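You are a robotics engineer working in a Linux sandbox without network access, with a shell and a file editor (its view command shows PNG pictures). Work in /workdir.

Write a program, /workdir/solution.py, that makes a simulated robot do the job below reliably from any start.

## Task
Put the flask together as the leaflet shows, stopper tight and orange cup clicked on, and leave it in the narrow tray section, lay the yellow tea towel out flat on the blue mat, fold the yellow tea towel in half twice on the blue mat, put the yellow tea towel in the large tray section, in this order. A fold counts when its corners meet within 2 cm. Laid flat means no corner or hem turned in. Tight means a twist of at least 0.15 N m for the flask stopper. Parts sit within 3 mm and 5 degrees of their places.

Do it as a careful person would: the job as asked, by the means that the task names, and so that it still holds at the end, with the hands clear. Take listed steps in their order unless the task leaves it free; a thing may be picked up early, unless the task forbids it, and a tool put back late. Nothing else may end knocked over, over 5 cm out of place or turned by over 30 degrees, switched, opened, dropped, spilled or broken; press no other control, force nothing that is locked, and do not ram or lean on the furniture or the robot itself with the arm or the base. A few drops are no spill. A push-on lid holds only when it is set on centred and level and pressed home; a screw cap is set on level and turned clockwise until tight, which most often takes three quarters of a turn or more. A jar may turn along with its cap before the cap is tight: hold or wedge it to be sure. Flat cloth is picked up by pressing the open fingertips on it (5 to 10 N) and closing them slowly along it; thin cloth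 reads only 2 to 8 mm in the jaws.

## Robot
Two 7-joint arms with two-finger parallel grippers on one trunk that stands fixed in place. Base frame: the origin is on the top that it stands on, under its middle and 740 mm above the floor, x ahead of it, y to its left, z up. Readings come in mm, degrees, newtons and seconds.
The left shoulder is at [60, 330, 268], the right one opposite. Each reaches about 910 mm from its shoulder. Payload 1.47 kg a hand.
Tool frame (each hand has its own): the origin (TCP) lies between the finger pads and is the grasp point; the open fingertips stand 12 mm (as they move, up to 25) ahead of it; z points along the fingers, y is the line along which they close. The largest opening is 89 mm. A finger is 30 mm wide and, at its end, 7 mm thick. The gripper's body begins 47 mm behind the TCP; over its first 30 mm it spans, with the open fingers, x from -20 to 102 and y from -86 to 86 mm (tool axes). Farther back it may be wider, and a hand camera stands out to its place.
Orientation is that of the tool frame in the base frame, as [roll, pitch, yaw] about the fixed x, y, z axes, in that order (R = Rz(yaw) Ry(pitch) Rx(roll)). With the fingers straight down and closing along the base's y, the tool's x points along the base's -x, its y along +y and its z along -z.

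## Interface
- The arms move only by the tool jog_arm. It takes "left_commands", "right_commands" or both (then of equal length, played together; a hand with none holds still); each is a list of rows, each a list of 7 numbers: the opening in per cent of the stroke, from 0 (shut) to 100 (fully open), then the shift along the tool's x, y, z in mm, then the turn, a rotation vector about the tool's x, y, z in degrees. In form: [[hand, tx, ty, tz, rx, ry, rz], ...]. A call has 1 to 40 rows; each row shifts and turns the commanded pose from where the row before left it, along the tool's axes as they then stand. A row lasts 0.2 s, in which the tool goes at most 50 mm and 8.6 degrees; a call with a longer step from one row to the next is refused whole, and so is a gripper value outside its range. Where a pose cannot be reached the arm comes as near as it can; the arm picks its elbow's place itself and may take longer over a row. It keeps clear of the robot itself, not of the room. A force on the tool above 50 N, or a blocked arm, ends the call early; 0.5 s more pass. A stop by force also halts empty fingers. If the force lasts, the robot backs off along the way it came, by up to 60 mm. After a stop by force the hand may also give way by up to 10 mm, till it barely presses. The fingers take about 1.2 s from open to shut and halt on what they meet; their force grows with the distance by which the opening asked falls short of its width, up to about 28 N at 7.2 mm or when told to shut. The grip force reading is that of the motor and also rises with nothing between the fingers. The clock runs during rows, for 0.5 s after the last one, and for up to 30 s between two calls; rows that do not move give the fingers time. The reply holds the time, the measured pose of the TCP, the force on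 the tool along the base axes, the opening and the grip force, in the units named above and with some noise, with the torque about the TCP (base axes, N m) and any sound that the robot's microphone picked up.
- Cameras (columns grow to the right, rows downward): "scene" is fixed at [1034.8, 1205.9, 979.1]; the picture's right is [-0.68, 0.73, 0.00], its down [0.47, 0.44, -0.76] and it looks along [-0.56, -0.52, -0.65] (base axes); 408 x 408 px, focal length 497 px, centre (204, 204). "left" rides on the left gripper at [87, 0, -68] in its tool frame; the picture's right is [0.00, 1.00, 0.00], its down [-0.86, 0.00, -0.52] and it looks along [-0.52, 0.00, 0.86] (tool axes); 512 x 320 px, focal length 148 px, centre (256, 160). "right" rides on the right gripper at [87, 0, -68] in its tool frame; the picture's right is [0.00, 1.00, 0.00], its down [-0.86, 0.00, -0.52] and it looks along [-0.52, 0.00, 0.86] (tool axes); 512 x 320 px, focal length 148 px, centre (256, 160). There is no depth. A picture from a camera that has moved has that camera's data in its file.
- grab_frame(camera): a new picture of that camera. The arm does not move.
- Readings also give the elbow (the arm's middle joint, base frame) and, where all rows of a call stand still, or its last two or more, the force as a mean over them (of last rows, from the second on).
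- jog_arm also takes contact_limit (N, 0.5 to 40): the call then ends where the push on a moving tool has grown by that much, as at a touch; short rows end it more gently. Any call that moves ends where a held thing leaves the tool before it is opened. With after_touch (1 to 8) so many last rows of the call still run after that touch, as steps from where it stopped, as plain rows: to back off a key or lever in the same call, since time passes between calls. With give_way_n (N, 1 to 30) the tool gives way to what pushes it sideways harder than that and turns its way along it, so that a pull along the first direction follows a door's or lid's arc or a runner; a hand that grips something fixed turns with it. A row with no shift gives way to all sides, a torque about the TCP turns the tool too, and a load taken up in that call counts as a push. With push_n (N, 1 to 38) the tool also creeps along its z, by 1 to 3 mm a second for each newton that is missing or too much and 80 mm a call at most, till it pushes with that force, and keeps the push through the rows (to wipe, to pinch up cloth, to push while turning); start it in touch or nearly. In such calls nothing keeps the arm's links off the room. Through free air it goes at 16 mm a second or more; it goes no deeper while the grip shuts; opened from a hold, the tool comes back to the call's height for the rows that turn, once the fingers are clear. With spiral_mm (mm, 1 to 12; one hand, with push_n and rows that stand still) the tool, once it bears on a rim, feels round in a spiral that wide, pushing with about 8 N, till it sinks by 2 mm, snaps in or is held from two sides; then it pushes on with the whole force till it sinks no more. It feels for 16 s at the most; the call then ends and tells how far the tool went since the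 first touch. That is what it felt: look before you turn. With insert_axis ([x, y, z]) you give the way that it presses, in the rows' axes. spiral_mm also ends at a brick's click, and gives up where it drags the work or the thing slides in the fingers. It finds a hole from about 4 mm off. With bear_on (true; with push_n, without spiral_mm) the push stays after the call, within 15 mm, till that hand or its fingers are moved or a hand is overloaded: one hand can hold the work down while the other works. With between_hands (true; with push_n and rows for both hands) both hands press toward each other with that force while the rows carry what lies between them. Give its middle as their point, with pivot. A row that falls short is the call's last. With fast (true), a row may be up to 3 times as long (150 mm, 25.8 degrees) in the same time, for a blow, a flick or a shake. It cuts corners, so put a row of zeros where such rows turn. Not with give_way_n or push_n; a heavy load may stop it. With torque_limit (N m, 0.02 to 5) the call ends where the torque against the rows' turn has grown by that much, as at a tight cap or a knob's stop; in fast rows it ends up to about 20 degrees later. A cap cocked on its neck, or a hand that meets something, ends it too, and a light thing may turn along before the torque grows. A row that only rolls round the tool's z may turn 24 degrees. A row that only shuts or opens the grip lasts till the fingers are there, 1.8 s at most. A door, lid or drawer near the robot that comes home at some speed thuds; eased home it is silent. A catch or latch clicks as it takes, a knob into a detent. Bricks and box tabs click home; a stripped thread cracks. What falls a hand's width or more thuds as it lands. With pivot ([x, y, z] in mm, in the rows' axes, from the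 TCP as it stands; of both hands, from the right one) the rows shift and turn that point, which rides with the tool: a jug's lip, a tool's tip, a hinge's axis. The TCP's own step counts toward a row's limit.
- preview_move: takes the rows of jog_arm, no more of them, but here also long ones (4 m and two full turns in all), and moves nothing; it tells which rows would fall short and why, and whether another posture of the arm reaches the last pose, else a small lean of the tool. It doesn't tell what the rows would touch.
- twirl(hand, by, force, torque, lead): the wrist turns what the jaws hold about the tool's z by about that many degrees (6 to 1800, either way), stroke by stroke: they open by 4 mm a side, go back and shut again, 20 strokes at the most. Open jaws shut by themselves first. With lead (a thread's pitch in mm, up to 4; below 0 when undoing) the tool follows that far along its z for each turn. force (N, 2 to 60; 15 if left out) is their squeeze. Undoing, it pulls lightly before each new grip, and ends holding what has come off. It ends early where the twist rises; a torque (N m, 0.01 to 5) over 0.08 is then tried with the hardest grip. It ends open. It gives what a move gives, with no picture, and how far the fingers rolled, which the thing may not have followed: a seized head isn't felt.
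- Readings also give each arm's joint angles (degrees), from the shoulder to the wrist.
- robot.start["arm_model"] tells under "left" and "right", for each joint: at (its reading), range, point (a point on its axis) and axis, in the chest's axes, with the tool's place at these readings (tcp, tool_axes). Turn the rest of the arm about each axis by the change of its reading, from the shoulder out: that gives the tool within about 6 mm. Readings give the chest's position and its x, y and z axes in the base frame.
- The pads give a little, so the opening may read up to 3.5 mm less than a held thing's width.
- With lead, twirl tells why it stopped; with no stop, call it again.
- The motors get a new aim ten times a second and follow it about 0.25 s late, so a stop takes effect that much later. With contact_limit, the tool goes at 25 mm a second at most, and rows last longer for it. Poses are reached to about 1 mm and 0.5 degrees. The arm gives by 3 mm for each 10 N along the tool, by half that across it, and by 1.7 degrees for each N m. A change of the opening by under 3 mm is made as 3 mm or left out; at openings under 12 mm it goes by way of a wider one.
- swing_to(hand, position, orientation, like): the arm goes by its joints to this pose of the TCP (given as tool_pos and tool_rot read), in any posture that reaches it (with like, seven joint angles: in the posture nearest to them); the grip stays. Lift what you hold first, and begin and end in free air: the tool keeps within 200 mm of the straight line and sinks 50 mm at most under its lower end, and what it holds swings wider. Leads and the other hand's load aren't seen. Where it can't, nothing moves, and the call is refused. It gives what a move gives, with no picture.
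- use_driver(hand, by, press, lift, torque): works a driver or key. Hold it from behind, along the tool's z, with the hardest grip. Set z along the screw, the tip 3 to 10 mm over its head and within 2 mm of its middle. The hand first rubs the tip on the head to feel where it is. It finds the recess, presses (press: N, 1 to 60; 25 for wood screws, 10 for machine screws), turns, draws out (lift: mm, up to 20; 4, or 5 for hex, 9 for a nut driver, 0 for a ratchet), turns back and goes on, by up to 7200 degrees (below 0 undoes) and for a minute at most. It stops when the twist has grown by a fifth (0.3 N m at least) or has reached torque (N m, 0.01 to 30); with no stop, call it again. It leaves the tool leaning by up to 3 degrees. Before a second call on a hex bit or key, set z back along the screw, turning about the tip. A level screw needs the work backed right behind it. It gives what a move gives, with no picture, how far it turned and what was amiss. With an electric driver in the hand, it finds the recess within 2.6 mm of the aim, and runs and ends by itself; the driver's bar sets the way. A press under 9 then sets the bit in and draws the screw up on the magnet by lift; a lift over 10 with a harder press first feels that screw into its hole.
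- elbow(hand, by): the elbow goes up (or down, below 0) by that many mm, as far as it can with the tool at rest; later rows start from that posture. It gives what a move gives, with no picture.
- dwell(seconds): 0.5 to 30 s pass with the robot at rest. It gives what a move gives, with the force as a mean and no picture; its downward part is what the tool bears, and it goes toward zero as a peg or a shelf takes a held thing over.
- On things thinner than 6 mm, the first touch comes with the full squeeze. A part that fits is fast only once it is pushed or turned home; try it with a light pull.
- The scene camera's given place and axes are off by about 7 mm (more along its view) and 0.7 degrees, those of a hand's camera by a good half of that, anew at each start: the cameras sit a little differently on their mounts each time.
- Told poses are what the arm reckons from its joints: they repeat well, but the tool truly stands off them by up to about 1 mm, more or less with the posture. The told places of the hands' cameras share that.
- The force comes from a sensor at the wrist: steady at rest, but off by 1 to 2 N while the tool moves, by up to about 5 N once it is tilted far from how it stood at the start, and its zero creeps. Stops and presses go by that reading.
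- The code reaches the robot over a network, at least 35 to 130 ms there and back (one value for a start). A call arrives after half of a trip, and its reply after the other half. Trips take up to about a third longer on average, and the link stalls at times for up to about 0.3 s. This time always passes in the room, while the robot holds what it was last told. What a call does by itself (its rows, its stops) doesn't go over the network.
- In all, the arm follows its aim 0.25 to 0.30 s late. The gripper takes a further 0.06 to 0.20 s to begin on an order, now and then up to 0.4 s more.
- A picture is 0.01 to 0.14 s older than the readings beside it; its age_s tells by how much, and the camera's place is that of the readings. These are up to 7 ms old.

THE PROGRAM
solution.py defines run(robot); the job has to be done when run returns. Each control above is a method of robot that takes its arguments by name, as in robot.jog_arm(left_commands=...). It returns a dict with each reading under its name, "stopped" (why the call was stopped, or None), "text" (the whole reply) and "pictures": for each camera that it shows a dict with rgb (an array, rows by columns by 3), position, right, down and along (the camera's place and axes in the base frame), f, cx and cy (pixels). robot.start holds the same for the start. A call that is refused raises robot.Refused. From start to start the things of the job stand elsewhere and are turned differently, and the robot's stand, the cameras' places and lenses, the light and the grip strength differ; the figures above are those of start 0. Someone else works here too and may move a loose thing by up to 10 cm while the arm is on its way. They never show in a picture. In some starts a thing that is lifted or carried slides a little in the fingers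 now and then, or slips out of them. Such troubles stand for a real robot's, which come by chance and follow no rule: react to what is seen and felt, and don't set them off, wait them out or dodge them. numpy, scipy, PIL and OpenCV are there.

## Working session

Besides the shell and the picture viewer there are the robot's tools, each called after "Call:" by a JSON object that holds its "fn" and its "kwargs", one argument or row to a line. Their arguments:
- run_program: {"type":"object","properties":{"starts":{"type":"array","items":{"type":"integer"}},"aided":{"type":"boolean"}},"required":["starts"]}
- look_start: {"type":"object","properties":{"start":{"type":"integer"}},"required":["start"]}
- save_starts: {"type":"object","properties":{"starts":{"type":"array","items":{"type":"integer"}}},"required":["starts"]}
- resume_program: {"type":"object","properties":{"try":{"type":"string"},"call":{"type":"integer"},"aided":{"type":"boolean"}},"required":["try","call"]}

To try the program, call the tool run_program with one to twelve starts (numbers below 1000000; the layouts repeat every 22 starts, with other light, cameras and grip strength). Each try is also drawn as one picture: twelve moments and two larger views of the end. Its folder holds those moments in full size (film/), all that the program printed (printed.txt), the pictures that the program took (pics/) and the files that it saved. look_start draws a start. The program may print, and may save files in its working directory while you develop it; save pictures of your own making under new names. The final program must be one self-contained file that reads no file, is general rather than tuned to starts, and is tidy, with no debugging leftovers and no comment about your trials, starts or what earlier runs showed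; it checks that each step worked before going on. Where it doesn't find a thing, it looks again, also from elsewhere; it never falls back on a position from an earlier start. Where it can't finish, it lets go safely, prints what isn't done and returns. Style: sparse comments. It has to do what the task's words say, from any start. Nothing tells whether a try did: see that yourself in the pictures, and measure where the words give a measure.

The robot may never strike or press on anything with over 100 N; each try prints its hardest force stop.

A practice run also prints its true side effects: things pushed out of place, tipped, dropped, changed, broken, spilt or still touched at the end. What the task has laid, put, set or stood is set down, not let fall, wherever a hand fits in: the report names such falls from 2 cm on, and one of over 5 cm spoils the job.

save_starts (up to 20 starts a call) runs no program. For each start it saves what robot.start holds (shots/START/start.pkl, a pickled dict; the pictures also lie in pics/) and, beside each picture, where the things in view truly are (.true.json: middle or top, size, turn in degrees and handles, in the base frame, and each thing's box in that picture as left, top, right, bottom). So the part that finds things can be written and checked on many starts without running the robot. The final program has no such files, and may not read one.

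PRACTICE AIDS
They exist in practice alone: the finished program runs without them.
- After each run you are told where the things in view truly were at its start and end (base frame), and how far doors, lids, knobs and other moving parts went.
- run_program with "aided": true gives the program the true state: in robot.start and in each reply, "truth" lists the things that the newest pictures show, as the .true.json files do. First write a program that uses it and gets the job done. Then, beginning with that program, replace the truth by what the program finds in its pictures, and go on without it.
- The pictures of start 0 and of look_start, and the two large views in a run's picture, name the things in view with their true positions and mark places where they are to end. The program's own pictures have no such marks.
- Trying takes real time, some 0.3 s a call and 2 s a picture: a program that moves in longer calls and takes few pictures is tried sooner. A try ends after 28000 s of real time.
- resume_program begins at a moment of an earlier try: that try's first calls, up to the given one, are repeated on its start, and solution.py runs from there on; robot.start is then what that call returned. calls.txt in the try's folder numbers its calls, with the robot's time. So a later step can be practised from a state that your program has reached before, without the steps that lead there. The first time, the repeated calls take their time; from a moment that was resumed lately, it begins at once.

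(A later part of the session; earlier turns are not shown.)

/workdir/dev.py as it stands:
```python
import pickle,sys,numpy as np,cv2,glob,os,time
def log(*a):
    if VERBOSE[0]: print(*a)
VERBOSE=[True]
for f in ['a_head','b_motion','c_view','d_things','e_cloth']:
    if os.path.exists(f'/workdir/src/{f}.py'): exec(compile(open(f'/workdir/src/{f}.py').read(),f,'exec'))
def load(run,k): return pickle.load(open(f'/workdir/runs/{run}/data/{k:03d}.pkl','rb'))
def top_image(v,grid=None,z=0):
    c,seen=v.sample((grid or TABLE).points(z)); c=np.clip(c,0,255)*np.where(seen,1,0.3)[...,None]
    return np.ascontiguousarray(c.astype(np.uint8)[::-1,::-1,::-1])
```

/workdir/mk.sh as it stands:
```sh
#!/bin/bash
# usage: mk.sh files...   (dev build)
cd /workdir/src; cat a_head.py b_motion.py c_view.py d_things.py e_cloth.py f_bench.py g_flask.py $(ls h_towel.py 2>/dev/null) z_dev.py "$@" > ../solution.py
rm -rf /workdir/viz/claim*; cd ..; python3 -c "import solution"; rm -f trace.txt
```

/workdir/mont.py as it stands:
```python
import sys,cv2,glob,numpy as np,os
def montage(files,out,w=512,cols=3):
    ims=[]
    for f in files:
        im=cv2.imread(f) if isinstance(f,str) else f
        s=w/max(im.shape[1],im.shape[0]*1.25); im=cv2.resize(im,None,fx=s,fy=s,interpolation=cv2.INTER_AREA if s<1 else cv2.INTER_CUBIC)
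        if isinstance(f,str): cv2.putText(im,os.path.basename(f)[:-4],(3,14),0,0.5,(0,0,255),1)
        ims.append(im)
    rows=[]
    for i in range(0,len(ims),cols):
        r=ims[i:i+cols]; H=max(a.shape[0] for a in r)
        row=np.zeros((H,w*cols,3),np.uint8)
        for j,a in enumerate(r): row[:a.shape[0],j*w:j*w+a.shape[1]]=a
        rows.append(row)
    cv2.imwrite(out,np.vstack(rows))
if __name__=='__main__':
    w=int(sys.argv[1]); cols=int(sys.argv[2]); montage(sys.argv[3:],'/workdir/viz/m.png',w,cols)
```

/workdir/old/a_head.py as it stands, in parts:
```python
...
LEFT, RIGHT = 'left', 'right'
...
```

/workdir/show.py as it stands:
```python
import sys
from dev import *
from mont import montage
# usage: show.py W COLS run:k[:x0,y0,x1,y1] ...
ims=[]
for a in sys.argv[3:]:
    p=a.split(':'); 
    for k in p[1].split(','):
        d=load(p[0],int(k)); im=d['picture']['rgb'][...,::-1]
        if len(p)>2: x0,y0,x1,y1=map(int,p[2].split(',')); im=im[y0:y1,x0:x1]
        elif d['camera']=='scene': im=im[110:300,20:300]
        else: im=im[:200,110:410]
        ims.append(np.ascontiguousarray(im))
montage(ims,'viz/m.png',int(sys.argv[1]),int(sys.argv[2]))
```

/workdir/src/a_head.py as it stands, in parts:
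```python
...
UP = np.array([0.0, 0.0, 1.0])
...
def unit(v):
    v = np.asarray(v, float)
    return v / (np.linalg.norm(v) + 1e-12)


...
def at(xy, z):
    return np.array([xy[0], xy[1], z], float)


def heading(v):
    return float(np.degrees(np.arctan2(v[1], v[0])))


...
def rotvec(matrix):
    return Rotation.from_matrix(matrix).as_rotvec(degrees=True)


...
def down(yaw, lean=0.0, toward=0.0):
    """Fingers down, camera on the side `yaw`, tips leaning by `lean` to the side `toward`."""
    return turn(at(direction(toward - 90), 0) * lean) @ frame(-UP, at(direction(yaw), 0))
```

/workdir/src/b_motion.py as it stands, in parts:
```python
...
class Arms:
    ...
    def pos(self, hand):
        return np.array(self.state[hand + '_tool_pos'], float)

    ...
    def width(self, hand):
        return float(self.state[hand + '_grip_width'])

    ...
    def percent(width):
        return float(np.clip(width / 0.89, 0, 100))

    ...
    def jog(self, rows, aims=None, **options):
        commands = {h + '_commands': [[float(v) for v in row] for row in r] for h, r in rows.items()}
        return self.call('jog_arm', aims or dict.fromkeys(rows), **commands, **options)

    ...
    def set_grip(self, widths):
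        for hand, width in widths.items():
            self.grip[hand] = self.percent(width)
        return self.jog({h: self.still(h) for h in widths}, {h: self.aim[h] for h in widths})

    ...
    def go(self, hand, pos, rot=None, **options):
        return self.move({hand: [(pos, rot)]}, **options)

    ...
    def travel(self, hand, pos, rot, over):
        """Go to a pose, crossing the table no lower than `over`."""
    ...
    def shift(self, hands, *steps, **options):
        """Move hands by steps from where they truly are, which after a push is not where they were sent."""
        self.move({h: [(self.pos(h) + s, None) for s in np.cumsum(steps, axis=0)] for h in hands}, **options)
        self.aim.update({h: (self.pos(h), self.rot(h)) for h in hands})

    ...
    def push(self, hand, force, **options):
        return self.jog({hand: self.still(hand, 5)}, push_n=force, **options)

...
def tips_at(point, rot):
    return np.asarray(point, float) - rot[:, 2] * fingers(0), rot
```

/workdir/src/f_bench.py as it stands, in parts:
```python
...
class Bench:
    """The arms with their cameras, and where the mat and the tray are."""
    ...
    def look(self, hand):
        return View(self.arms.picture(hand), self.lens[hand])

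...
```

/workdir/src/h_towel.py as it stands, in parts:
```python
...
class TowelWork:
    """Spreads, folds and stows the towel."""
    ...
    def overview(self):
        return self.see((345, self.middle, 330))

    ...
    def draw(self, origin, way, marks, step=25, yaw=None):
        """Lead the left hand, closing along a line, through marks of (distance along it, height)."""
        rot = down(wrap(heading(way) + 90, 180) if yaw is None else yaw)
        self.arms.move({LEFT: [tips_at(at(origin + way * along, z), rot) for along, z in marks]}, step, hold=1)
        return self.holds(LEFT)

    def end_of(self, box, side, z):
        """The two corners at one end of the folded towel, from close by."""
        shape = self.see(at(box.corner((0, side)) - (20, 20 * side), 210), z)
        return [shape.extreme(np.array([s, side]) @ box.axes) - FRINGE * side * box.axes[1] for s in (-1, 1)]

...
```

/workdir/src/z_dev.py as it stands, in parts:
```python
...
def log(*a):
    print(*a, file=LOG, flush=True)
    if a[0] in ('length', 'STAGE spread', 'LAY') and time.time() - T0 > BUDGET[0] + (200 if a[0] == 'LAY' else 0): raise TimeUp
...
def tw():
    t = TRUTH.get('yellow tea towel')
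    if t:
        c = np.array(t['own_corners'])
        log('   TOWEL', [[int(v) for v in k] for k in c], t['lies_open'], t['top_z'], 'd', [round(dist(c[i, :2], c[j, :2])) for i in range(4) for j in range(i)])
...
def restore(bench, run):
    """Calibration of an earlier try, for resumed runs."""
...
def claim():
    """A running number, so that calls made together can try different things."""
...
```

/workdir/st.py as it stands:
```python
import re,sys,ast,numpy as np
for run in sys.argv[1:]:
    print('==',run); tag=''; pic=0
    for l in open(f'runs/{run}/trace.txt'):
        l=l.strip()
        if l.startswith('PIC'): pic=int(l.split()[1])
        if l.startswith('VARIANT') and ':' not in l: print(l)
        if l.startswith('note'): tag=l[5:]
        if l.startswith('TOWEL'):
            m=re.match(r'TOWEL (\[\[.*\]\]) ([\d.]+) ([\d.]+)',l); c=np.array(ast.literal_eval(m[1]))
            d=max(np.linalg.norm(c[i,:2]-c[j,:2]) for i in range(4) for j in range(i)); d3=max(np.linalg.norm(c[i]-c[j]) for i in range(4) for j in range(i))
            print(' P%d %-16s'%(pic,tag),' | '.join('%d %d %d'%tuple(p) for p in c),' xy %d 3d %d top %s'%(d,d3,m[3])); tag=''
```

View /workdir/viz/m.png

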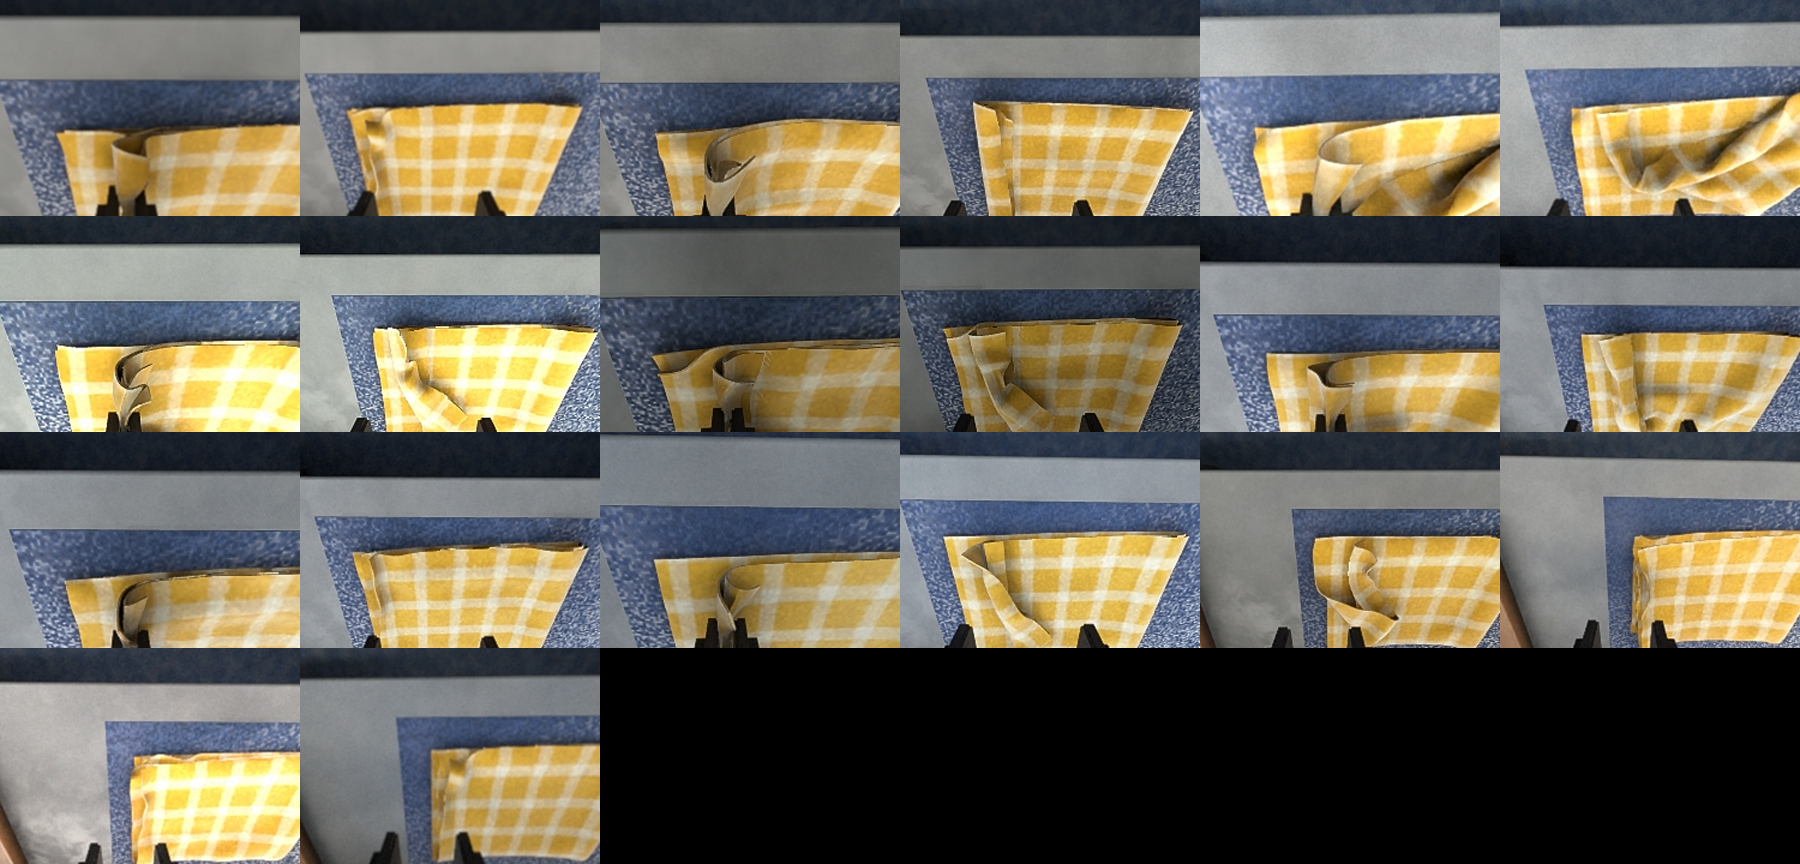

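```bash
cd /workdir && for s in 46 47 50 53 56; do echo == $s; grep -A32 "STAGE fold2" runs/052_start$s/trace.txt | grep -E "^(note|pinch|box)|push_n" | head -6 | sed 's/np.float64//g; s/array//g; s/ q\[.*//' | cut -c1-170; done; echo; grep -n "orange" runs/052_start49/trace.txt | head; tail -42 runs/052_start49/trace.txt | head -30 | sed 's/ q\[[^]]*\]//g' | cut -c1-220
```

```text
== 46
box [369. 330.] [158. 448.] 0 0.536 [-6, 3, 17, 3]
box [369. 340.] [159. 453.] 0 0.534 [0, -10, 6, 23]
  [269|567.7|1007] jog_arm {'push_n': 8} L p[393.0,135.7,22.2] r[-176,0,-1] F[-2.5,-1.7,6.5] M-0.06 w68.4 g2
  [270|570.5|1017] jog_arm {'push_n': 8} L p[394.5,165.5,27.3] r[-175,0,-1] F[-0.9,-3.7,6.8] M0.02 w10.4 g24
pinch [('left', ([393., 169.,  24.]), 9.7, 'c0@70')]
note [290.01428554 120.99996599] [438.01428554 116.99996599] [441.98571446 549.00003401]
== 47
box [370. 331.] [156. 450.] 0 0.526 [-8, 0, 20, 3]
box [369. 341.] [159. 452.] 1 0.521 [0, -8, 4, 38]
  [275|581.4|1021] jog_arm {'push_n': 8} L p[393.0,133.1,23.4] r[-176,0,0] F[-3.7,-1.9,7.8] M-0.03 w60.5 g2
  [276|583.9|1030] jog_arm {'push_n': 8} L p[395.5,162.1,27.2] r[-175,0,0] F[0.7,1.0,9.6] M0.03 w4.1 g11
pinch [('left', ([394., 165.,  23.]), 3.5, 'c1@64')]
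note [292. 121.] [438. 121.] [444. 549.]
== 50
box [369. 335.] [157. 446.] 0 0.528 [-3, 9, 18, 6]
box [368. 340.] [159. 450.] 1 0.532 [1, -2, 4, 14]
  [311|693.7|1380] jog_arm {'push_n': 8} L p[397.4,133.1,23.4] r[-176,0,0] F[-3.4,-2.0,8.1] M-0.1 w61.5 g2
  [312|696.0|1390] jog_arm {'push_n': 8} L p[398.8,159.6,27.5] r[-175,0,0] F[-0.3,-3.1,7.1] M0.01 w6.5 g21
pinch [('left', ([397., 164.,  23.]), 6.0, 'c3@63')]
note [295.98453629 118.99996015] [441.98453629 120.99996015] [434.01546371 553.00003985]
== 53
box [369. 335.] [158. 450.] 0 0.533 [-7, 0, 17, 4]
box [368. 344.] [159. 453.] 0 0.521 [0, -11, 7, 22]
  [339|720.9|1358] jog_arm {'push_n': 8} L p[395.0,136.4,23.5] r[-176,0,0] F[-4.0,-2.2,8.2] M-0.07 w60.8 g2
  [340|723.1|1368] jog_arm {'push_n': 8} L p[396.2,163.6,27.1] r[-175,0,0] F[-0.9,-3.8,7.6] M0.0 w6.4 g17
pinch [('left', ([395., 168.,  24.]), 4.8, 'c0@60')]
note [293.98529429 120.99996396] [439.98529429 124.99996396] [438.01470571 555.00003604]
== 56
box [369. 280.] [159. 449.] 0 0.531 [-4, 1, 30, 4]
box [369. 287.] [158. 446.] 0 0.523 [0, -8, 4, 24]
  [276|571.9|1005] jog_arm {'push_n': 8} L p[392.7,82.7,23.3] r[-176,0,0] F[-3.8,-1.3,7.3] M-0.05 w60.4 g2
  [277|574.2|1013] jog_arm {'push_n': 8} L p[394.7,109.9,27.0] r[-175,0,0] F[-2.0,-2.0,8.4] M0.03 w9.6 g26
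pinch [('left', ([394., 115.,  23.]), 8.8, 'c0@65')]
note [290.01428554  72.99996599] [438.01428554  68.99996599] [443.98571446 497.00003401]

27:part orange cup [244.9 652.4] 0.86
98:part orange cup [245.  652.4] 0.84
102:   TRUTH orange cup [245.0, 653.0, 26.0] 0 89.0 [0.0, 52.0]
187:top orange cup [244.6 652. ] 0.8
190:top orange cup [244.1 653.2] 0.65
191:   TRUTH orange cup [245.0, 653.0, 26.0] 0 89.0 [0.0, 52.0]
198:slipped orange cup [328.9 593.2 214.1]
204:top orange cup [242.7 663.7] 0.1
214:part orange cup [ 63.1 757.6] 0.33
215:   TRUTH orange cup [719.0, 722.0, -711.0] 90 -113.0 [-750.0, -672.0]
top orange cup [ 54.1 759.6] 0.09
  [161|334.0|473] jog_arm  L p[63.1,756.9,329.4] r[-180,0,0] F[-0.2,-0.3,-0.7] M-0.01 w88.7 g0 
  [162|337.6|479] swing_to  L p[354.6,570.1,259.8] r[-180,0,90] F[0.0,-0.3,0.2] M0.0 w88.7 g0 
  PIC 36 left call 163
  [164|340.3|484] swing_to  L p[374.8,590.1,259.8] r[180,0,0] F[-0.2,-0.6,0.1] M0.0 w88.7 g0 
  PIC 37 left call 165
  [166|343.0|488] swing_to  L p[355.0,570.1,239.6] r[-180,0,-90] F[0.1,-0.3,-0.3] M0.0 w88.7 g0 
  PIC 38 left call 167
  [168|346.4|494] swing_to  L p[370.4,349.6,359.9] r[-180,0,0] F[-0.1,-0.2,0.1] M0.0 w88.7 g0 
  PIC 39 left call 169
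part orange cup [ 65.8 755.8] 0.42
   TRUTH orange cup [719.0, 722.0, -711.0] 90 -113.0 [-750.0, -672.0]
  [170|349.9|499] swing_to  L p[66.6,756.0,234.9] r[-180,0,-1] F[0.1,-0.3,0.2] M0.0 w88.7 g0 
  [171|352.1|502] jog_arm  L p[66.1,756.1,142.0] r[-180,0,-1] F[0.0,-0.3,0.0] M-0.01 w88.7 g0 
  PIC 40 left call 172
top orange cup [ 54.6 754.8] 0.09
  [173|353.9|505] jog_arm  L p[65.5,755.6,330.2] r[-180,0,-1] F[0.0,-0.1,-0.4] M0.0 w88.7 g0 
  [174|357.5|511] swing_to  L p[379.8,540.0,260.3] r[180,0,90] F[-0.2,-0.2,-0.1] M0.0 w88.7 g0 
  PIC 41 left call 175
  [176|360.2|516] swing_to  L p[400.3,560.7,260.6] r[180,0,0] F[0.0,-0.4,-0.2] M0.0 w88.7 g0 
  PIC 42 left call 177
  [178|362.9|520] swing_to  L p[380.2,540.3,240.4] r[-180,0,-90] F[-0.1,-0.1,-0.1] M0.0 w88.7 g0 
  PIC 43 left call 179
  [180|366.3|527] swing_to  L p[395.5,319.9,360.7] r[180,0,0] F[0.0,-0.3,-0.1] M-0.01 w88.7 g0 
  PIC 44 left call 181
part orange cup [ 68.8 752.2] 0.39
   TRUTH orange cup [719.0, 722.0, -711.0] 90 -113.0 [-750.0, -672.0]
  [182|369.1|533] swing_to  L p[68.1,752.7,235.2] r[180,0,179] F[0.3,-0.4,-0.2] M-0.01 w88.7 g0 
  [183|370.5|536] jog_arm  L p[68.4,752.1,142.6] r[-180,0,179] F[0.0,-0.1,-0.1] M0.0 w88.7 g0 
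  PIC 45 left call 184
```

```bash
cd /workdir && cat src/g_flask.py
```

```text
# ---------------------------------------------------------------- the flask

HOLD_HEADING, HOLD_HEIGHT = 100.0, 65.0
WORK_YAW = HOLD_HEADING - 180
CLEAR = 235         # TCP height at which an empty hand passes over the flask


class FlaskWork:
    """The left hand builds the flask on a free spot while the right hand holds its body."""

    def __init__(self, bench, views):
        self.bench, self.arms = bench, bench.arms
        self.places = find_parts(views, PARTS)
        self.loose = list(PARTS)
        self.spot = self.neck = None
        self.foot = 0.0
        self.in_hand = np.zeros(3)
        self.towel = TABLE.xy[towel_mask(views[-1], bench.mat)]

    def free_spot(self):
        things = np.vstack([self.towel[::7], *self.places.values()])
        low = self.bench.mat.corner((0, -1))[1]

        def room(xy):
            hand = xy - np.outer(np.arange(0, 200, 20), direction(HOLD_HEADING))
            return min(np.linalg.norm(things[:, None] - hand, axis=2).min(), 120) - 0.2 * dist(xy, (435, low + 140))

        return max((np.array([x, y]) for x in (420, 435, 470) for y in np.arange(low + 90, 300, 15)), key=room)

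    def inspect(self, part, near, top):
        """Two pictures half a turn apart give a top's middle in line with the tool; None if it is not there."""
        arms, found = self.arms, []
        outward = arms.outward(LEFT, near)
        now = wrap(heading(arms.rot(LEFT)[:, 0]) - arms.outward(LEFT, arms.pos(LEFT)))
        if arms.width(LEFT) < 60:
            arms.set_grip({LEFT: 89})
        for side in (90, -90) if now > 0 else (-90, 90):
            arms.travel(LEFT, at(near, top + 90), down(outward + side), over=CLEAR)
            found.append(find_top(self.bench.look(LEFT), part, near, top))
            if found[-1] is None:
                return None
        tr(part)
        return np.mean(found, axis=0) if dist(*found) < 12 else None

    def locate(self, part):
        for attempt in range(4):
            if part in self.places:
                xy = self.inspect(part, self.places[part], part.height)
                if xy is not None:
                    self.places[part] = xy
                    return xy
            views = self.bench.tour(LEFT, LEFT_VIEWS, shift=(25 * attempt, -30 * attempt, 0))
            self.places = find_parts(views, self.loose, [] if self.neck is None else [(self.neck, 45)])
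            for other in self.loose: tr(other)
        raise Trouble(f'the {part.name} was not found')

    def grasp_yaw(self, part, xy, opening, failed):
        """The turn of the hand that leaves its fingers most room."""
        def room(yaw):
            tips = np.array([xy + direction(yaw + 90) * side * (opening / 2 + out) + direction(yaw) * along
                             for side in (-1, 1) for out in (0, 12) for along in (-15, 0, 15)])
            gaps = [np.linalg.norm(tips - place, axis=1).min() - other.width / 2
                    for other, place in self.places.items() if other is not part]
            shunned = any(abs(yaw - other) < 35 for other in failed)
            return min(14, self.bench.tray.outside(tips).min(), *gaps) - 0.02 * abs(yaw) - 50 * shunned
        return 0 if part is BODY else max(range(-70, 101, 10), key=room)

    def holds(self, part):
        return abs(self.arms.width(LEFT) - part.width + 1) < 4

    def grasp(self, part, top, yaw, opening):
        arms = self.arms
        arms.swing(LEFT, at(top, top[2] + 40), down(yaw))
        arms.set_grip({LEFT: opening})
        if arms.feel(LEFT, top[2] - part.depth + fingers(part.width), 4):
            arms.shift([LEFT], UP * 3)
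        if top[2] - arms.pos(LEFT)[2] + fingers(part.width) > part.depth / 2:
            arms.set_grip({LEFT: 0})
            if self.holds(part):
                self.in_hand = arms.rot(LEFT).T @ (top - arms.pos(LEFT)) * (1, 0, 1)
                return True
            arms.set_grip({LEFT: opening})
        log('grasp failed', part.name)
        arms.rise(LEFT, top[2] + 90)
        return False

    def pick(self, part):
        opening, yaws = min(part.width + 24, 89), []
        for _ in range(5):
            xy = self.locate(part)
            yaws.append(self.grasp_yaw(part, xy, opening, yaws))
            if self.grasp(part, at(xy, part.height), yaws[-1], opening):
                return
        raise Trouble(f'the {part.name} could not be gripped')

    def carry(self, part, top, yaw):
        """Bring the held part's top to a place, over the other things; tell whether it is still held."""
        arms, rot = self.arms, down(yaw)
        goal = top - rot @ self.in_hand
        over = max(goal[2], 85 + part.height + self.in_hand[2])
        arms.rise(LEFT, over)
        if self.holds(part):
            arms.swing(LEFT, at(goal, over), rot)
        if self.holds(part) and over > goal[2]:
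            arms.go(LEFT, goal, step=25, hold=1)
        if not self.holds(part): log('slipped', part.name, arms.pos(LEFT))
        return self.holds(part)

    def top_held(self):
        return self.arms.pos(LEFT)[2] - self.in_hand[2]

    def let_go(self, part):
        self.arms.set_grip({LEFT: min(part.width + 20, 89)})
        self.arms.shift([LEFT], UP * (45 - self.in_hand[2]), step=25)

    def stand(self, part, xy, floor, yaw):
        """Carry the held part to a place and stand it there."""
        if not self.carry(part, at(xy, floor + part.height + 40), yaw):
            return False
        self.arms.feel(LEFT, floor + part.height + self.in_hand[2] - 6, 4)
        log('stand', part.name, self.top_held() - part.height - floor)
        held = self.holds(part)
        self.let_go(part)
        return held

    def hold_pose(self, back, z):
        along = at(direction(HOLD_HEADING), 0)
        return at(self.spot, z) - along * back, frame(along, UP)

    def set_up(self):
        """Stand the body on a free spot and take it in the right hand."""
        arms = self.arms
        self.spot = self.free_spot()
        self.foot = 1.0 if self.bench.mat.outside(self.spot) < 25 else 0.0
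        for _ in range(4):
            self.pick(BODY)
            if self.stand(BODY, self.spot, self.foot, WORK_YAW):
                self.places[BODY] = self.spot
                if dist(self.locate(BODY), self.spot) < 20:
                    break
        else:
            raise Trouble('the flask body could not be stood on a free spot')
        self.spot = self.places.pop(BODY)
        self.loose.remove(BODY)
        arms.swing(RIGHT, *self.hold_pose(200, 210))
        arms.go(RIGHT, *self.hold_pose(75, HOLD_HEIGHT), step=30)
        arms.go(RIGHT, *self.hold_pose(6, HOLD_HEIGHT), step=5, contact_limit=5)
        arms.set_grip({RIGHT: 0})
        if abs(arms.width(RIGHT) - BODY.width) > 5:
            raise Trouble('the right hand missed the flask')
        self.neck = self.inspect(BODY, self.spot, self.foot + BODY.height)
        if self.neck is None:
            raise Trouble('the neck of the flask was not found')

    def set_on(self, part, stack):
        """Fetch a part and lower it onto the flask, whose top is at `stack`."""
        arms = self.arms
        for _ in range(4):
            self.pick(part)
            if self.carry(part, at(self.neck, self.foot + stack + part.height + 14), WORK_YAW):
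                break
        else:
            raise Trouble(f'the {part.name} keeps slipping away')
        goal = self.foot + part.set_on
        arms.feel(LEFT, goal + self.in_hand[2] - (0 if part is STRAINER else 4), 8, step=3)
        log('set on', part.name, self.top_held() - goal)
        for _ in range(2):
            if self.top_held() > goal + 5:
                arms.push(LEFT, 9, spiral_mm=4)
                log('set on spiral', part.name, self.top_held() - goal)

    def press(self, part, force):
        """Press on the flask's top with the shut fingertips; tell whether the part is home."""
        arms = self.arms
        arms.go(LEFT, at(self.neck, self.foot + part.set_on + 45))
        arms.set_grip({LEFT: 0})
        arms.feel(LEFT, self.foot + part.home + 18, 2)
        if force:
            arms.push(LEFT, force)
        top = arms.tips(LEFT)[2] - self.foot
        log('press', part.name, top, top - part.home)
        arms.shift([LEFT], UP * 35)
        return abs(top - part.home) < 2.5

    def screw(self):
        """Turn the held stopper until it is tight."""
        arms = self.arms
        arms.push(LEFT, 8)
        for _ in range(3):
            arms.call('twirl', {LEFT: None}, hand=LEFT, by=1000, force=28, torque=0.3, lead=3)
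            log('twirl', arms.state['stopped'])
            if 'torque asked for' in arms.state['text']:
                return
        raise Trouble('the stopper does not come tight')

    def fit(self, part, stack):
        self.set_on(part, stack)
        if part is STOPPER:
            self.screw()
        if part is ORANGE_CUP:
            self.arms.push(LEFT, 14)
        self.let_go(part)
        if not self.press(part, 26 if part is ORANGE_CUP else 0):
            raise Trouble(f'the {part.name} does not sit in its place')
        self.loose.remove(part)
        self.places.pop(part, None)

    def free_right_hand(self):
        self.arms.set_grip({RIGHT: 89})
        self.arms.move({RIGHT: [self.hold_pose(75, HOLD_HEIGHT), self.hold_pose(200, 210)]}, step=30)
        self.arms.swing(RIGHT, *PARK)

    def find_flask(self, *guesses):
        """Find the standing flask at one of some (place, floor), or else anywhere on the table."""
        for xy, floor in guesses:
            self.neck, self.foot = self.inspect(FLASK, xy, floor + FLASK.height), floor
            if self.neck is not None:
                return
        self.loose, self.places = [FLASK], {}
        self.neck, self.foot = self.locate(FLASK), 0.0

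    def stow(self):
        arms, bench = self.arms, self.bench
        bench.check_tray()
        for attempt in range(4):
            place = bench.tray.world((NARROW_AT, 45))
            arms.set_grip({LEFT: 82})
            arms.travel(LEFT, at(self.neck, CLEAR + 30), down(WORK_YAW), over=CLEAR + 30)
            held = self.grasp(FLASK, at(self.neck, self.foot + FLASK.height), WORK_YAW, 82)
            if attempt == 0:
                self.free_right_hand()
            stood = held and self.stand(FLASK, place, TRAY_FLOOR, 0)
            self.find_flask(*[(place, TRAY_FLOOR), (self.neck, self.foot)][::1 if stood else -1])
            if not (stood and self.press(ORANGE_CUP, 0)) and not self.press(ORANGE_CUP, 20):
                raise Trouble('the orange cup has come off its seat')
            for part in PARTS: tr(part)
            if self.foot == TRAY_FLOOR and dist(self.neck, place) < 15:
                return
        raise Trouble('the flask does not stand in the narrow section')

    def run(self):
        self.set_up()
        stack = BODY.height
        for part in STRAINER, STOPPER, WHITE_CUP, ORANGE_CUP:
            self.fit(part, stack)
            stack = part.home
        self.stow()
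```

```bash
cd /workdir && sed -n 191,200p runs/052_start49/trace.txt | cut -c1-250; grep -H "slipped" runs/0{35,45,47,52}*/trace.txt | cut -c6-; grep -H "left the tool" runs/0{35,45,47,52}*/trace.txt | sed 's/ q\[[^]]*\]//g; s/ F\[[^]]*\]//g; s/ r\[[^]]*\]//g' | cut -c6-170; grep -h "thud" runs/0{35,45,47,52}*/trace.txt | wc -l
```

```text
   TRUTH orange cup [245.0, 653.0, 26.0] 0 89.0 [0.0, 52.0]
  [138|297.3|395] swing_to  L p[244.2,652.6,92.2] r[180,0,-50] F[-0.2,-0.1,0.2] M0.0 w88.3 g0 q[-60,-5,0,148,0,38,-110] 
  [139|298.3|398] jog_arm  L p[244.2,652.7,92.2] r[180,0,-50] F[0.0,-0.1,0.1] M0.0 w81.5 g0 q[-60,-5,0,148,0,37,-110] 
  [140|301.1|403] jog_arm {'contact_limit': 4} L p[244.2,652.9,41.4] r[180,0,-50] F[-0.1,-0.5,0.3] M0.0 w81.5 g0 q[-60,4,-1,149,0,28,-110] 
  [141|303.1|406] jog_arm  L p[244.2,652.9,41.7] r[180,0,-50] F[0.0,-0.2,0.2] M-0.01 w58.0 g27 q[-60,4,-1,149,0,28,-110] 
  [142|304.6|410] jog_arm  L p[244.7,652.7,214.7] r[180,0,-50] F[-0.1,-0.4,-0.6] M0.0 w58.0 g26 q[-62,-18,1,137,0,60,-110] 
  [143|306.0|413] swing_to  L p[328.9,593.2,214.1] r[180,0,-57] F[3.9,-4.5,-0.1] M-0.01 w28.5 g1 q[-46,-17,2,137,0,60,-102] ['heard: thud', 'stopped (left hand): the held thing left the tool; the commanded pose is now the measured one']
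slipped orange cup [328.9 593.2 214.1]
  [144|308.1|416] jog_arm  L p[321.5,600.0,213.9] r[180,0,-56] F[-0.1,-0.2,-0.2] M0.0 w88.7 g0 q[-47,-17,1,137,0,60,-102] ['heard: thud']
  [145|308.9|418] jog_arm  L p[320.9,600.3,235.1] r[180,0,-56] F[0.2,-0.2,-0.4] M0.0 w88.7 g0 q[-47,-18,1,134,0,64,-102] 
035_start15/trace.txt:slipped stopper [460.9 520.9 196.2]
045_start22/trace.txt:slipped flask [432.9 202.4 214.3]
045_start27/trace.txt:slipped white cup [420.  521.4 201.6]
047_start34/trace.txt:slipped orange cup [306.  555.4 216.7]
047_start42/trace.txt:slipped flask body [145.2 659.6 186.3]
052_start49/trace.txt:slipped orange cup [328.9 593.2 214.1]
052_start52/trace.txt:slipped flask body [435.2 200.6 143.2]
035_start12/trace.txt:  [180|371.6|744] swing_to  L p[442.7,484.2,361.5] M-0.01 w0.0 g22 ['stopped (left hand): the held thing left the tool; the commanded pose is n
035_start12/trace.txt:  [332|678.9|1645] jog_arm  L p[262.1,486.0,48.5] M-0.01 w2.3 g27 R p[259.9,83.8,49.1] M0.0 w0.0 g18 ['stopped in row 4 (right hand): the held 
035_start13/trace.txt:  [162|339.8|705] jog_arm  L p[306.8,526.0,48.5] M-0.02 w0.0 g23 ['stopped in row 3 (left hand): the held thing left the tool; the commanded po
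035_start15/trace.txt:  [78|131.4|218] swing_to  L p[460.9,520.9,196.2] M-0.04 w5.2 g1 ['heard: thud', 'stopped (left hand): the held thing left the tool; the comman
035_start17/trace.txt:  [177|381.8|772] jog_arm  L p[421.5,219.2,48.6] M0.0 w0.0 g23 ['stopped in row 3 (left hand): the held thing left the tool; the commanded pose
035_start17/trace.txt:  [198|420.0|866] jog_arm {'push_n': 7} L p[219.7,550.9,26.4] M0.0 w16.1 g0 R p[386.2,118.3,28.3] M0.0 w17.6 g0 ['stopped in row 2 (left hand):
035_start18/trace.txt:  [164|347.8|688] swing_to  L p[434.5,479.8,387.8] M0.02 w0.0 g22 ['stopped (left hand): the held thing left the tool; the commanded pose is no
035_start20/trace.txt:  [199|413.9|864] jog_arm  L p[378.5,190.5,48.0] M-0.01 w0.0 g22 ['stopped in row 3 (left hand): the held thing left the tool; the commanded po
035_start20/trace.txt:  [436|914.9|2217] jog_arm  L p[255.6,490.6,50.6] M0.02 w3.3 g27 R p[250.7,169.5,47.3] M0.0 w3.0 g12 ['stopped in row 3 (right hand): the held 
035_start21/trace.txt:  [542|1143.8|2531] jog_arm  L p[265.3,537.7,48.9] M-0.02 w0.0 g15 R p[261.1,134.8,48.1] M-0.01 w10.8 g21 ['stopped in row 4 (left hand): the h
045_start22/trace.txt:  [144|316.9|519] jog_arm  L p[432.9,202.4,214.3] M0.0 w47.2 g0 ['heard: pop', 'stopped in row 2 (left hand): the held thing left the tool; the
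045_start23/trace.txt:  [468|1015.1|2139] jog_arm {'push_n': 7} L p[194.1,541.3,25.7] M-0.01 w30.0 g0 R p[339.4,101.6,27.5] M0.0 w31.2 g0 ['stopped in row 1 (left ha
045_start25/trace.txt:  [165|352.9|580] swing_to  L p[392.0,488.3,310.8] M-0.01 w0.0 g18 ['stopped (left hand): the held thing left the tool; the commanded pose is n
045_start27/trace.txt:  [100|230.3|324] swing_to  L p[420.0,521.4,201.6] M0.03 w7.6 g2 ['heard: thud', 'stopped (left hand): the held thing left the tool; the comman
045_start29/trace.txt:  [163|338.8|594] jog_arm  L p[351.4,449.3,48.5] M0.01 w0.0 g23 ['stopped in row 3 (left hand): the held thing left the tool; the commanded pos
045_start29/trace.txt:  [429|860.7|1814] jog_arm {'push_n': 7} L p[215.3,536.3,25.9] M0.02 w30.8 g0 R p[377.1,245.4,28.3] M0.0 w29.7 g0 ['stopped in row 1 (left hand
045_start32/trace.txt:  [177|382.0|665] jog_arm  L p[414.1,165.3,48.7] M-0.01 w0.0 g23 ['stopped in row 3 (left hand): the held thing left the tool; the commanded po
047_start33/trace.txt:  [166|361.5|674] jog_arm  L p[285.0,551.5,48.2] M-0.01 w0.0 g22 ['stopped in row 3 (left hand): the held thing left the tool; the commanded po
047_start34/trace.txt:  [121|275.6|482] swing_to  L p[306.0,555.4,216.7] M0.0 w28.4 g1 ['heard: thud', 'stopped (left hand): the held thing left the tool; the comman
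047_start37/trace.txt:  [273|565.6|1267] jog_arm  L p[181.9,611.6,47.1] M0.0 w0.0 g19 ['stopped in row 4 (left hand): the held thing left the tool; the commanded pos
047_start37/trace.txt:  [356|739.1|1781] jog_arm  L p[199.7,566.1,49.4] M-0.01 w0.0 g14 ['stopped in row 4 (left hand): the held thing left the tool; the commanded p
047_start40/trace.txt:  [168|357.0|641] swing_to  L p[422.5,456.6,547.6] M0.03 w0.0 g23 ['stopped (left hand): the held thing left the tool; the commanded pose is no
047_start42/trace.txt:  [29|46.5|51] jog_arm  L p[145.2,659.6,186.3] M-0.01 w42.9 g1 ['stopped in row 2 (left hand): the held thing left the tool; the commanded pose
047_start43/trace.txt:  [186|416.3|762] jog_arm  L p[404.8,207.4,48.1] M0.0 w0.0 g15 ['stopped in row 3 (left hand): the held thing left the tool; the commanded pose
047_start44/trace.txt:  [183|409.7|845] jog_arm  L p[398.2,224.3,50.7] M-0.01 w0.0 g10 ['stopped in row 4 (left hand): the held thing left the tool; the commanded po
052_start47/trace.txt:  [169|360.8|521] jog_arm  L p[300.3,476.6,48.8] M0.0 w0.0 g23 ['stopped in row 3 (left hand): the held thing left the tool; the commanded pose
052_start49/trace.txt:  [143|306.0|413] swing_to  L p[328.9,593.2,214.1] M-0.01 w28.5 g1 ['heard: thud', 'stopped (left hand): the held thing left the tool; the comm
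052_start50/trace.txt:  [187|422.4|688] jog_arm  L p[387.1,291.8,48.9] M0.0 w0.0 g23 ['stopped in row 3 (left hand): the held thing left the tool; the commanded pose
052_start52/trace.txt:  [30|48.6|46] jog_arm  L p[435.2,200.6,143.2] M-0.02 w31.2 g17 ['stopped in row 3 (left hand): the held thing left the tool; the commanded pos
052_start52/trace.txt:  [420|838.6|1726] jog_arm {'fast': True} L p[406.8,450.3,580.2] M-0.01 w0.0 g23 ['stopped in row 13 (left hand): the held thing left the tool;
052_start55/trace.txt:  [193|387.8|535] jog_arm  L p[284.9,549.5,48.7] M-0.01 w0.0 g21 ['stopped in row 3 (left hand): the held thing left the tool; the commanded po
052_start56/trace.txt:  [184|394.3|609] jog_arm  R p[465.3,202.1,46.3] M0.0 w0.0 g22 ['stopped in row 3 (right hand): the held thing left the tool; the commanded pos
5
```

```bash
cd /workdir && cat > src/x3.py <<'E'

def run(robot):
    bench = Bench(robot); arms = bench.arms
    restore(bench, '011_start2')
    v = claim()
    work = TowelWork(bench)
    def snap(s=''):
        bench.look(LEFT); log('note', s, arms.width(LEFT), arms.pos(LEFT)[2]); tw()
    strip = work.overview()
    across, along = strip.box.axes
    for side, bite, h, top in [(-1, 46, 4, 5), (1, 46, 5, 16), (-1, 32, 5, 16), (1, 60, 5, 16)]:
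        log('VARIANT', side, bite, h, top)
        near, far = work.end_of(strip.box, side, 6)
        out = along * side
        edge = far + unit(near - far) * 35
        opening = bite + 14
        def pose(o):
            lean = min(top, np.degrees(np.arcsin(h / o)) + 1)
            return tips_at(at(edge + out * (o / 2 - bite), 8), down(strip.box.yaw, -lean, heading(out)))
        p, r = pose(opening)
        arms.travel(LEFT, p + UP * 50, r, over=110)
        arms.grip[LEFT] = arms.percent(opening)
        arms.go(LEFT, p + UP * 20, r, hold=3)
        arms.go(LEFT, p, r, step=5, contact_limit=4)
        arms.push(LEFT, 8)
        os_ = np.linspace(opening, 6, 7)
        rows = []
        for a, b in zip(os_, os_[1:]):
            (p0, r0), (p1, r1) = pose(a), pose(b)
            rows.append([b / 0.89, *(r0.T @ (p1 - p0)), *rotvec(r0.T @ r1)])
        rows.append([0] * 7)
        for part in rows[:3], rows[3:5], rows[5:]:
            arms.jog({LEFT: part}, push_n=8)
            snap('closing')
        arms.grip[LEFT] = 0
        arms.shift([LEFT], UP * 25, step=15, hold=2)
        work.draw(edge, -out, [(bite + 20, 70)], yaw=0)
        snap('lifted')
        work.draw(edge, -out, [(bite - 10, 25)], yaw=0)
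        arms.set_grip({LEFT: 70})
        work.draw(edge, -out, [(bite - 20, 12), (-35, 12), (-35, 60)], 12, yaw=0)
E
./mk.sh x3.py
```

```text
(no output)
```

Call:
{"fn": "resume_program", "kwargs": {
  "try": "036_start2",
  "call": 103,
  "aided": true
}}

```text
start 2: the program ran to its end; ended at 294 s after 81 calls; force stops 0; side effects: none; picture: runs/053_start2/film.png
truly, at the start (base frame, mm): narrow tray section top [130.0, 823.0, 6.0], turned 86.0 degrees; flask body middle [106.0, 649.0, 68.0], turned -89.0 degrees; tea strainer middle [500.0, 694.0, 21.0], turned 52.0 degrees; white cup middle [308.0, 642.0, 20.0], turned 81.0 degrees; flask stopper middle [429.0, 644.0, 16.0], turned 40.0 degrees; orange cup middle [199.0, 641.0, 26.0], turned -113.0 degrees; yellow tea towel middle [230.0, 400.0, 20.0], its own corners [[256.0, 375.0, 2.0], [186.0, 320.0, 2.0], [237.0, 408.0, 27.0], [278.0, 554.0, 2.0]], 26% lying open; blue mat top [267.0, 327.0, 1.0], turned 90.0 degrees; large tray section top [299.0, 812.0, 6.0], turned 86.0 degrees; flask leaflet middle [-73.0, 646.0, 133.0], turned 91.0 degrees; picnic tray middle [257.0, 815.0, 14.0], turned 86.0 degrees; green shorts middle [281.0, -72.0, 30.0], its own corners (two of the hem, then the upper outer ends) [[232.0, -30.0, 1.0], [252.0, -138.0, 1.0], [270.0, -158.0, 35.0], [178.0, -68.0, 2.0]], the middle of its top edge [308.0, -154.0, 49.0], 23% lying open
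truly, at the end (base frame, mm): narrow tray section top [130.0, 823.0, 6.0], turned 86.0 degrees; flask body middle [106.0, 649.0, 68.0], turned -89.0 degrees; tea strainer middle [500.0, 694.0, 21.0], turned 52.0 degrees; white cup middle [308.0, 642.0, 20.0], turned 81.0 degrees; flask stopper middle [429.0, 646.0, 16.0], turned 38.0 degrees; orange cup middle [199.0, 641.0, 26.0], turned -113.0 degrees; yellow tea towel middle [377.0, 344.0, 6.0], its own corners [[449.0, 135.0, 15.0], [441.0, 135.0, 2.0], [443.0, 527.0, 13.0], [442.0, 533.0, 2.0]], 46% lying open; blue mat top [267.0, 327.0, 1.0], turned 90.0 degrees; large tray section top [299.0, 812.0, 6.0], turned 86.0 degrees; green shorts middle [281.0, -72.0, 30.0], its own corners (two of the hem, then the upper outer ends) [[232.0, -30.0, 1.0], [252.0, -138.0, 1.0], [270.0, -158.0, 35.0], [178.0, -68.0, 2.0]], the middle of its top edge [308.0, -154.0, 49.0], 23% lying open; picnic tray middle [257.0, 815.0, 14.0], turned 86.0 degrees; folded beige shorts middle [286.0, -433.0, 24.0], turned 91.0 degrees; folded blue shorts middle [294.0, -430.0, 8.0], turned 89.0 degrees
```

```bash
cd /workdir; python3 st.py 053_start2 | cut -c1-95; python3 show.py 400 4 053_start2:3,4,5,6,8,9,10,11,13,14,15,16,18,19,20,21:176,70,336,190
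```

```text
== 053_start2
 P1                  444 120 7 | 438 118 2 | 438 555 8 | 442 553 10  xy 437 3d 437 top 15.0
VARIANT -1 46 4 5
 P2                  444 120 7 | 438 118 2 | 438 555 8 | 442 553 10  xy 437 3d 437 top 15.0
 P3 closing 34.0 26.8 441 124 16 | 439 127 2 | 438 555 8 | 442 553 10  xy 431 3d 431 top 16.0
 P4 closing 15.1 26.8 443 145 13 | 438 146 4 | 438 555 8 | 442 553 10  xy 410 3d 410 top 18.0
 P5 closing 6.8 27.0 441 150 13 | 437 154 2 | 438 555 8 | 442 553 10  xy 405 3d 405 top 19.0
 P6 lifted 5.6 95.8  441 177 79 | 436 181 68 | 438 555 8 | 442 553 10  xy 378 3d 384 top 87.0
VARIANT 1 46 5 16
 P7                  440 122 10 | 437 126 2 | 438 555 8 | 442 553 10  xy 433 3d 433 top 18.0
 P8 closing 34.3 28.4 440 122 10 | 437 126 2 | 438 544 8 | 442 542 12  xy 422 3d 422 top 18.0
 P9 closing 15.6 28.5 440 122 10 | 437 126 2 | 437 529 2 | 443 533 8  xy 411 3d 411 top 23.0
 P10 closing 2.0 26.2 440 122 10 | 437 126 2 | 436 516 3 | 445 516 15  xy 394 3d 394 top 28.0
 P11 lifted 2.0 95.1  440 122 10 | 437 126 2 | 442 516 9 | 446 485 85  xy 394 3d 394 top 87.0
VARIANT -1 32 5 16
 P12                  440 122 10 | 437 126 2 | 444 516 2 | 446 539 2  xy 417 3d 417 top 21.0
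 P13 closing 27.2 28.7 440 122 10 | 437 126 2 | 444 516 2 | 446 539 2  xy 417 3d 417 top 21.0
 P14 closing 12.8 28.0 440 136 9 | 436 142 2 | 444 516 2 | 446 539 2  xy 403 3d 403 top 21.0
 P15 closing 6.8 26.8 441 144 7 | 437 150 2 | 444 516 2 | 446 539 2  xy 395 3d 395 top 21.0
 P16 lifted 6.8 94.6  441 169 76 | 436 171 67 | 444 516 2 | 446 539 2  xy 370 3d 377 top 85.0
VARIANT 1 60 5 16
 P17                  441 121 8 | 437 125 2 | 444 516 2 | 446 539 2  xy 418 3d 418 top 20.0
 P18 closing 42.0 27.4 441 121 8 | 437 125 2 | 443 512 8 | 447 527 2  xy 406 3d 406 top 17.0
 P19 closing 17.2 28.6 441 121 8 | 437 125 2 | 442 498 19 | 445 505 2  xy 384 3d 384 top 33.0
 P20 closing 3.2 26.3 441 121 8 | 437 125 2 | 442 488 17 | 442 492 2  xy 371 3d 371 top 33.0
 P21 lifted 3.2 94.8  441 121 8 | 437 125 2 | 442 460 83 | 444 462 70  xy 341 3d 347 top 100.0
```

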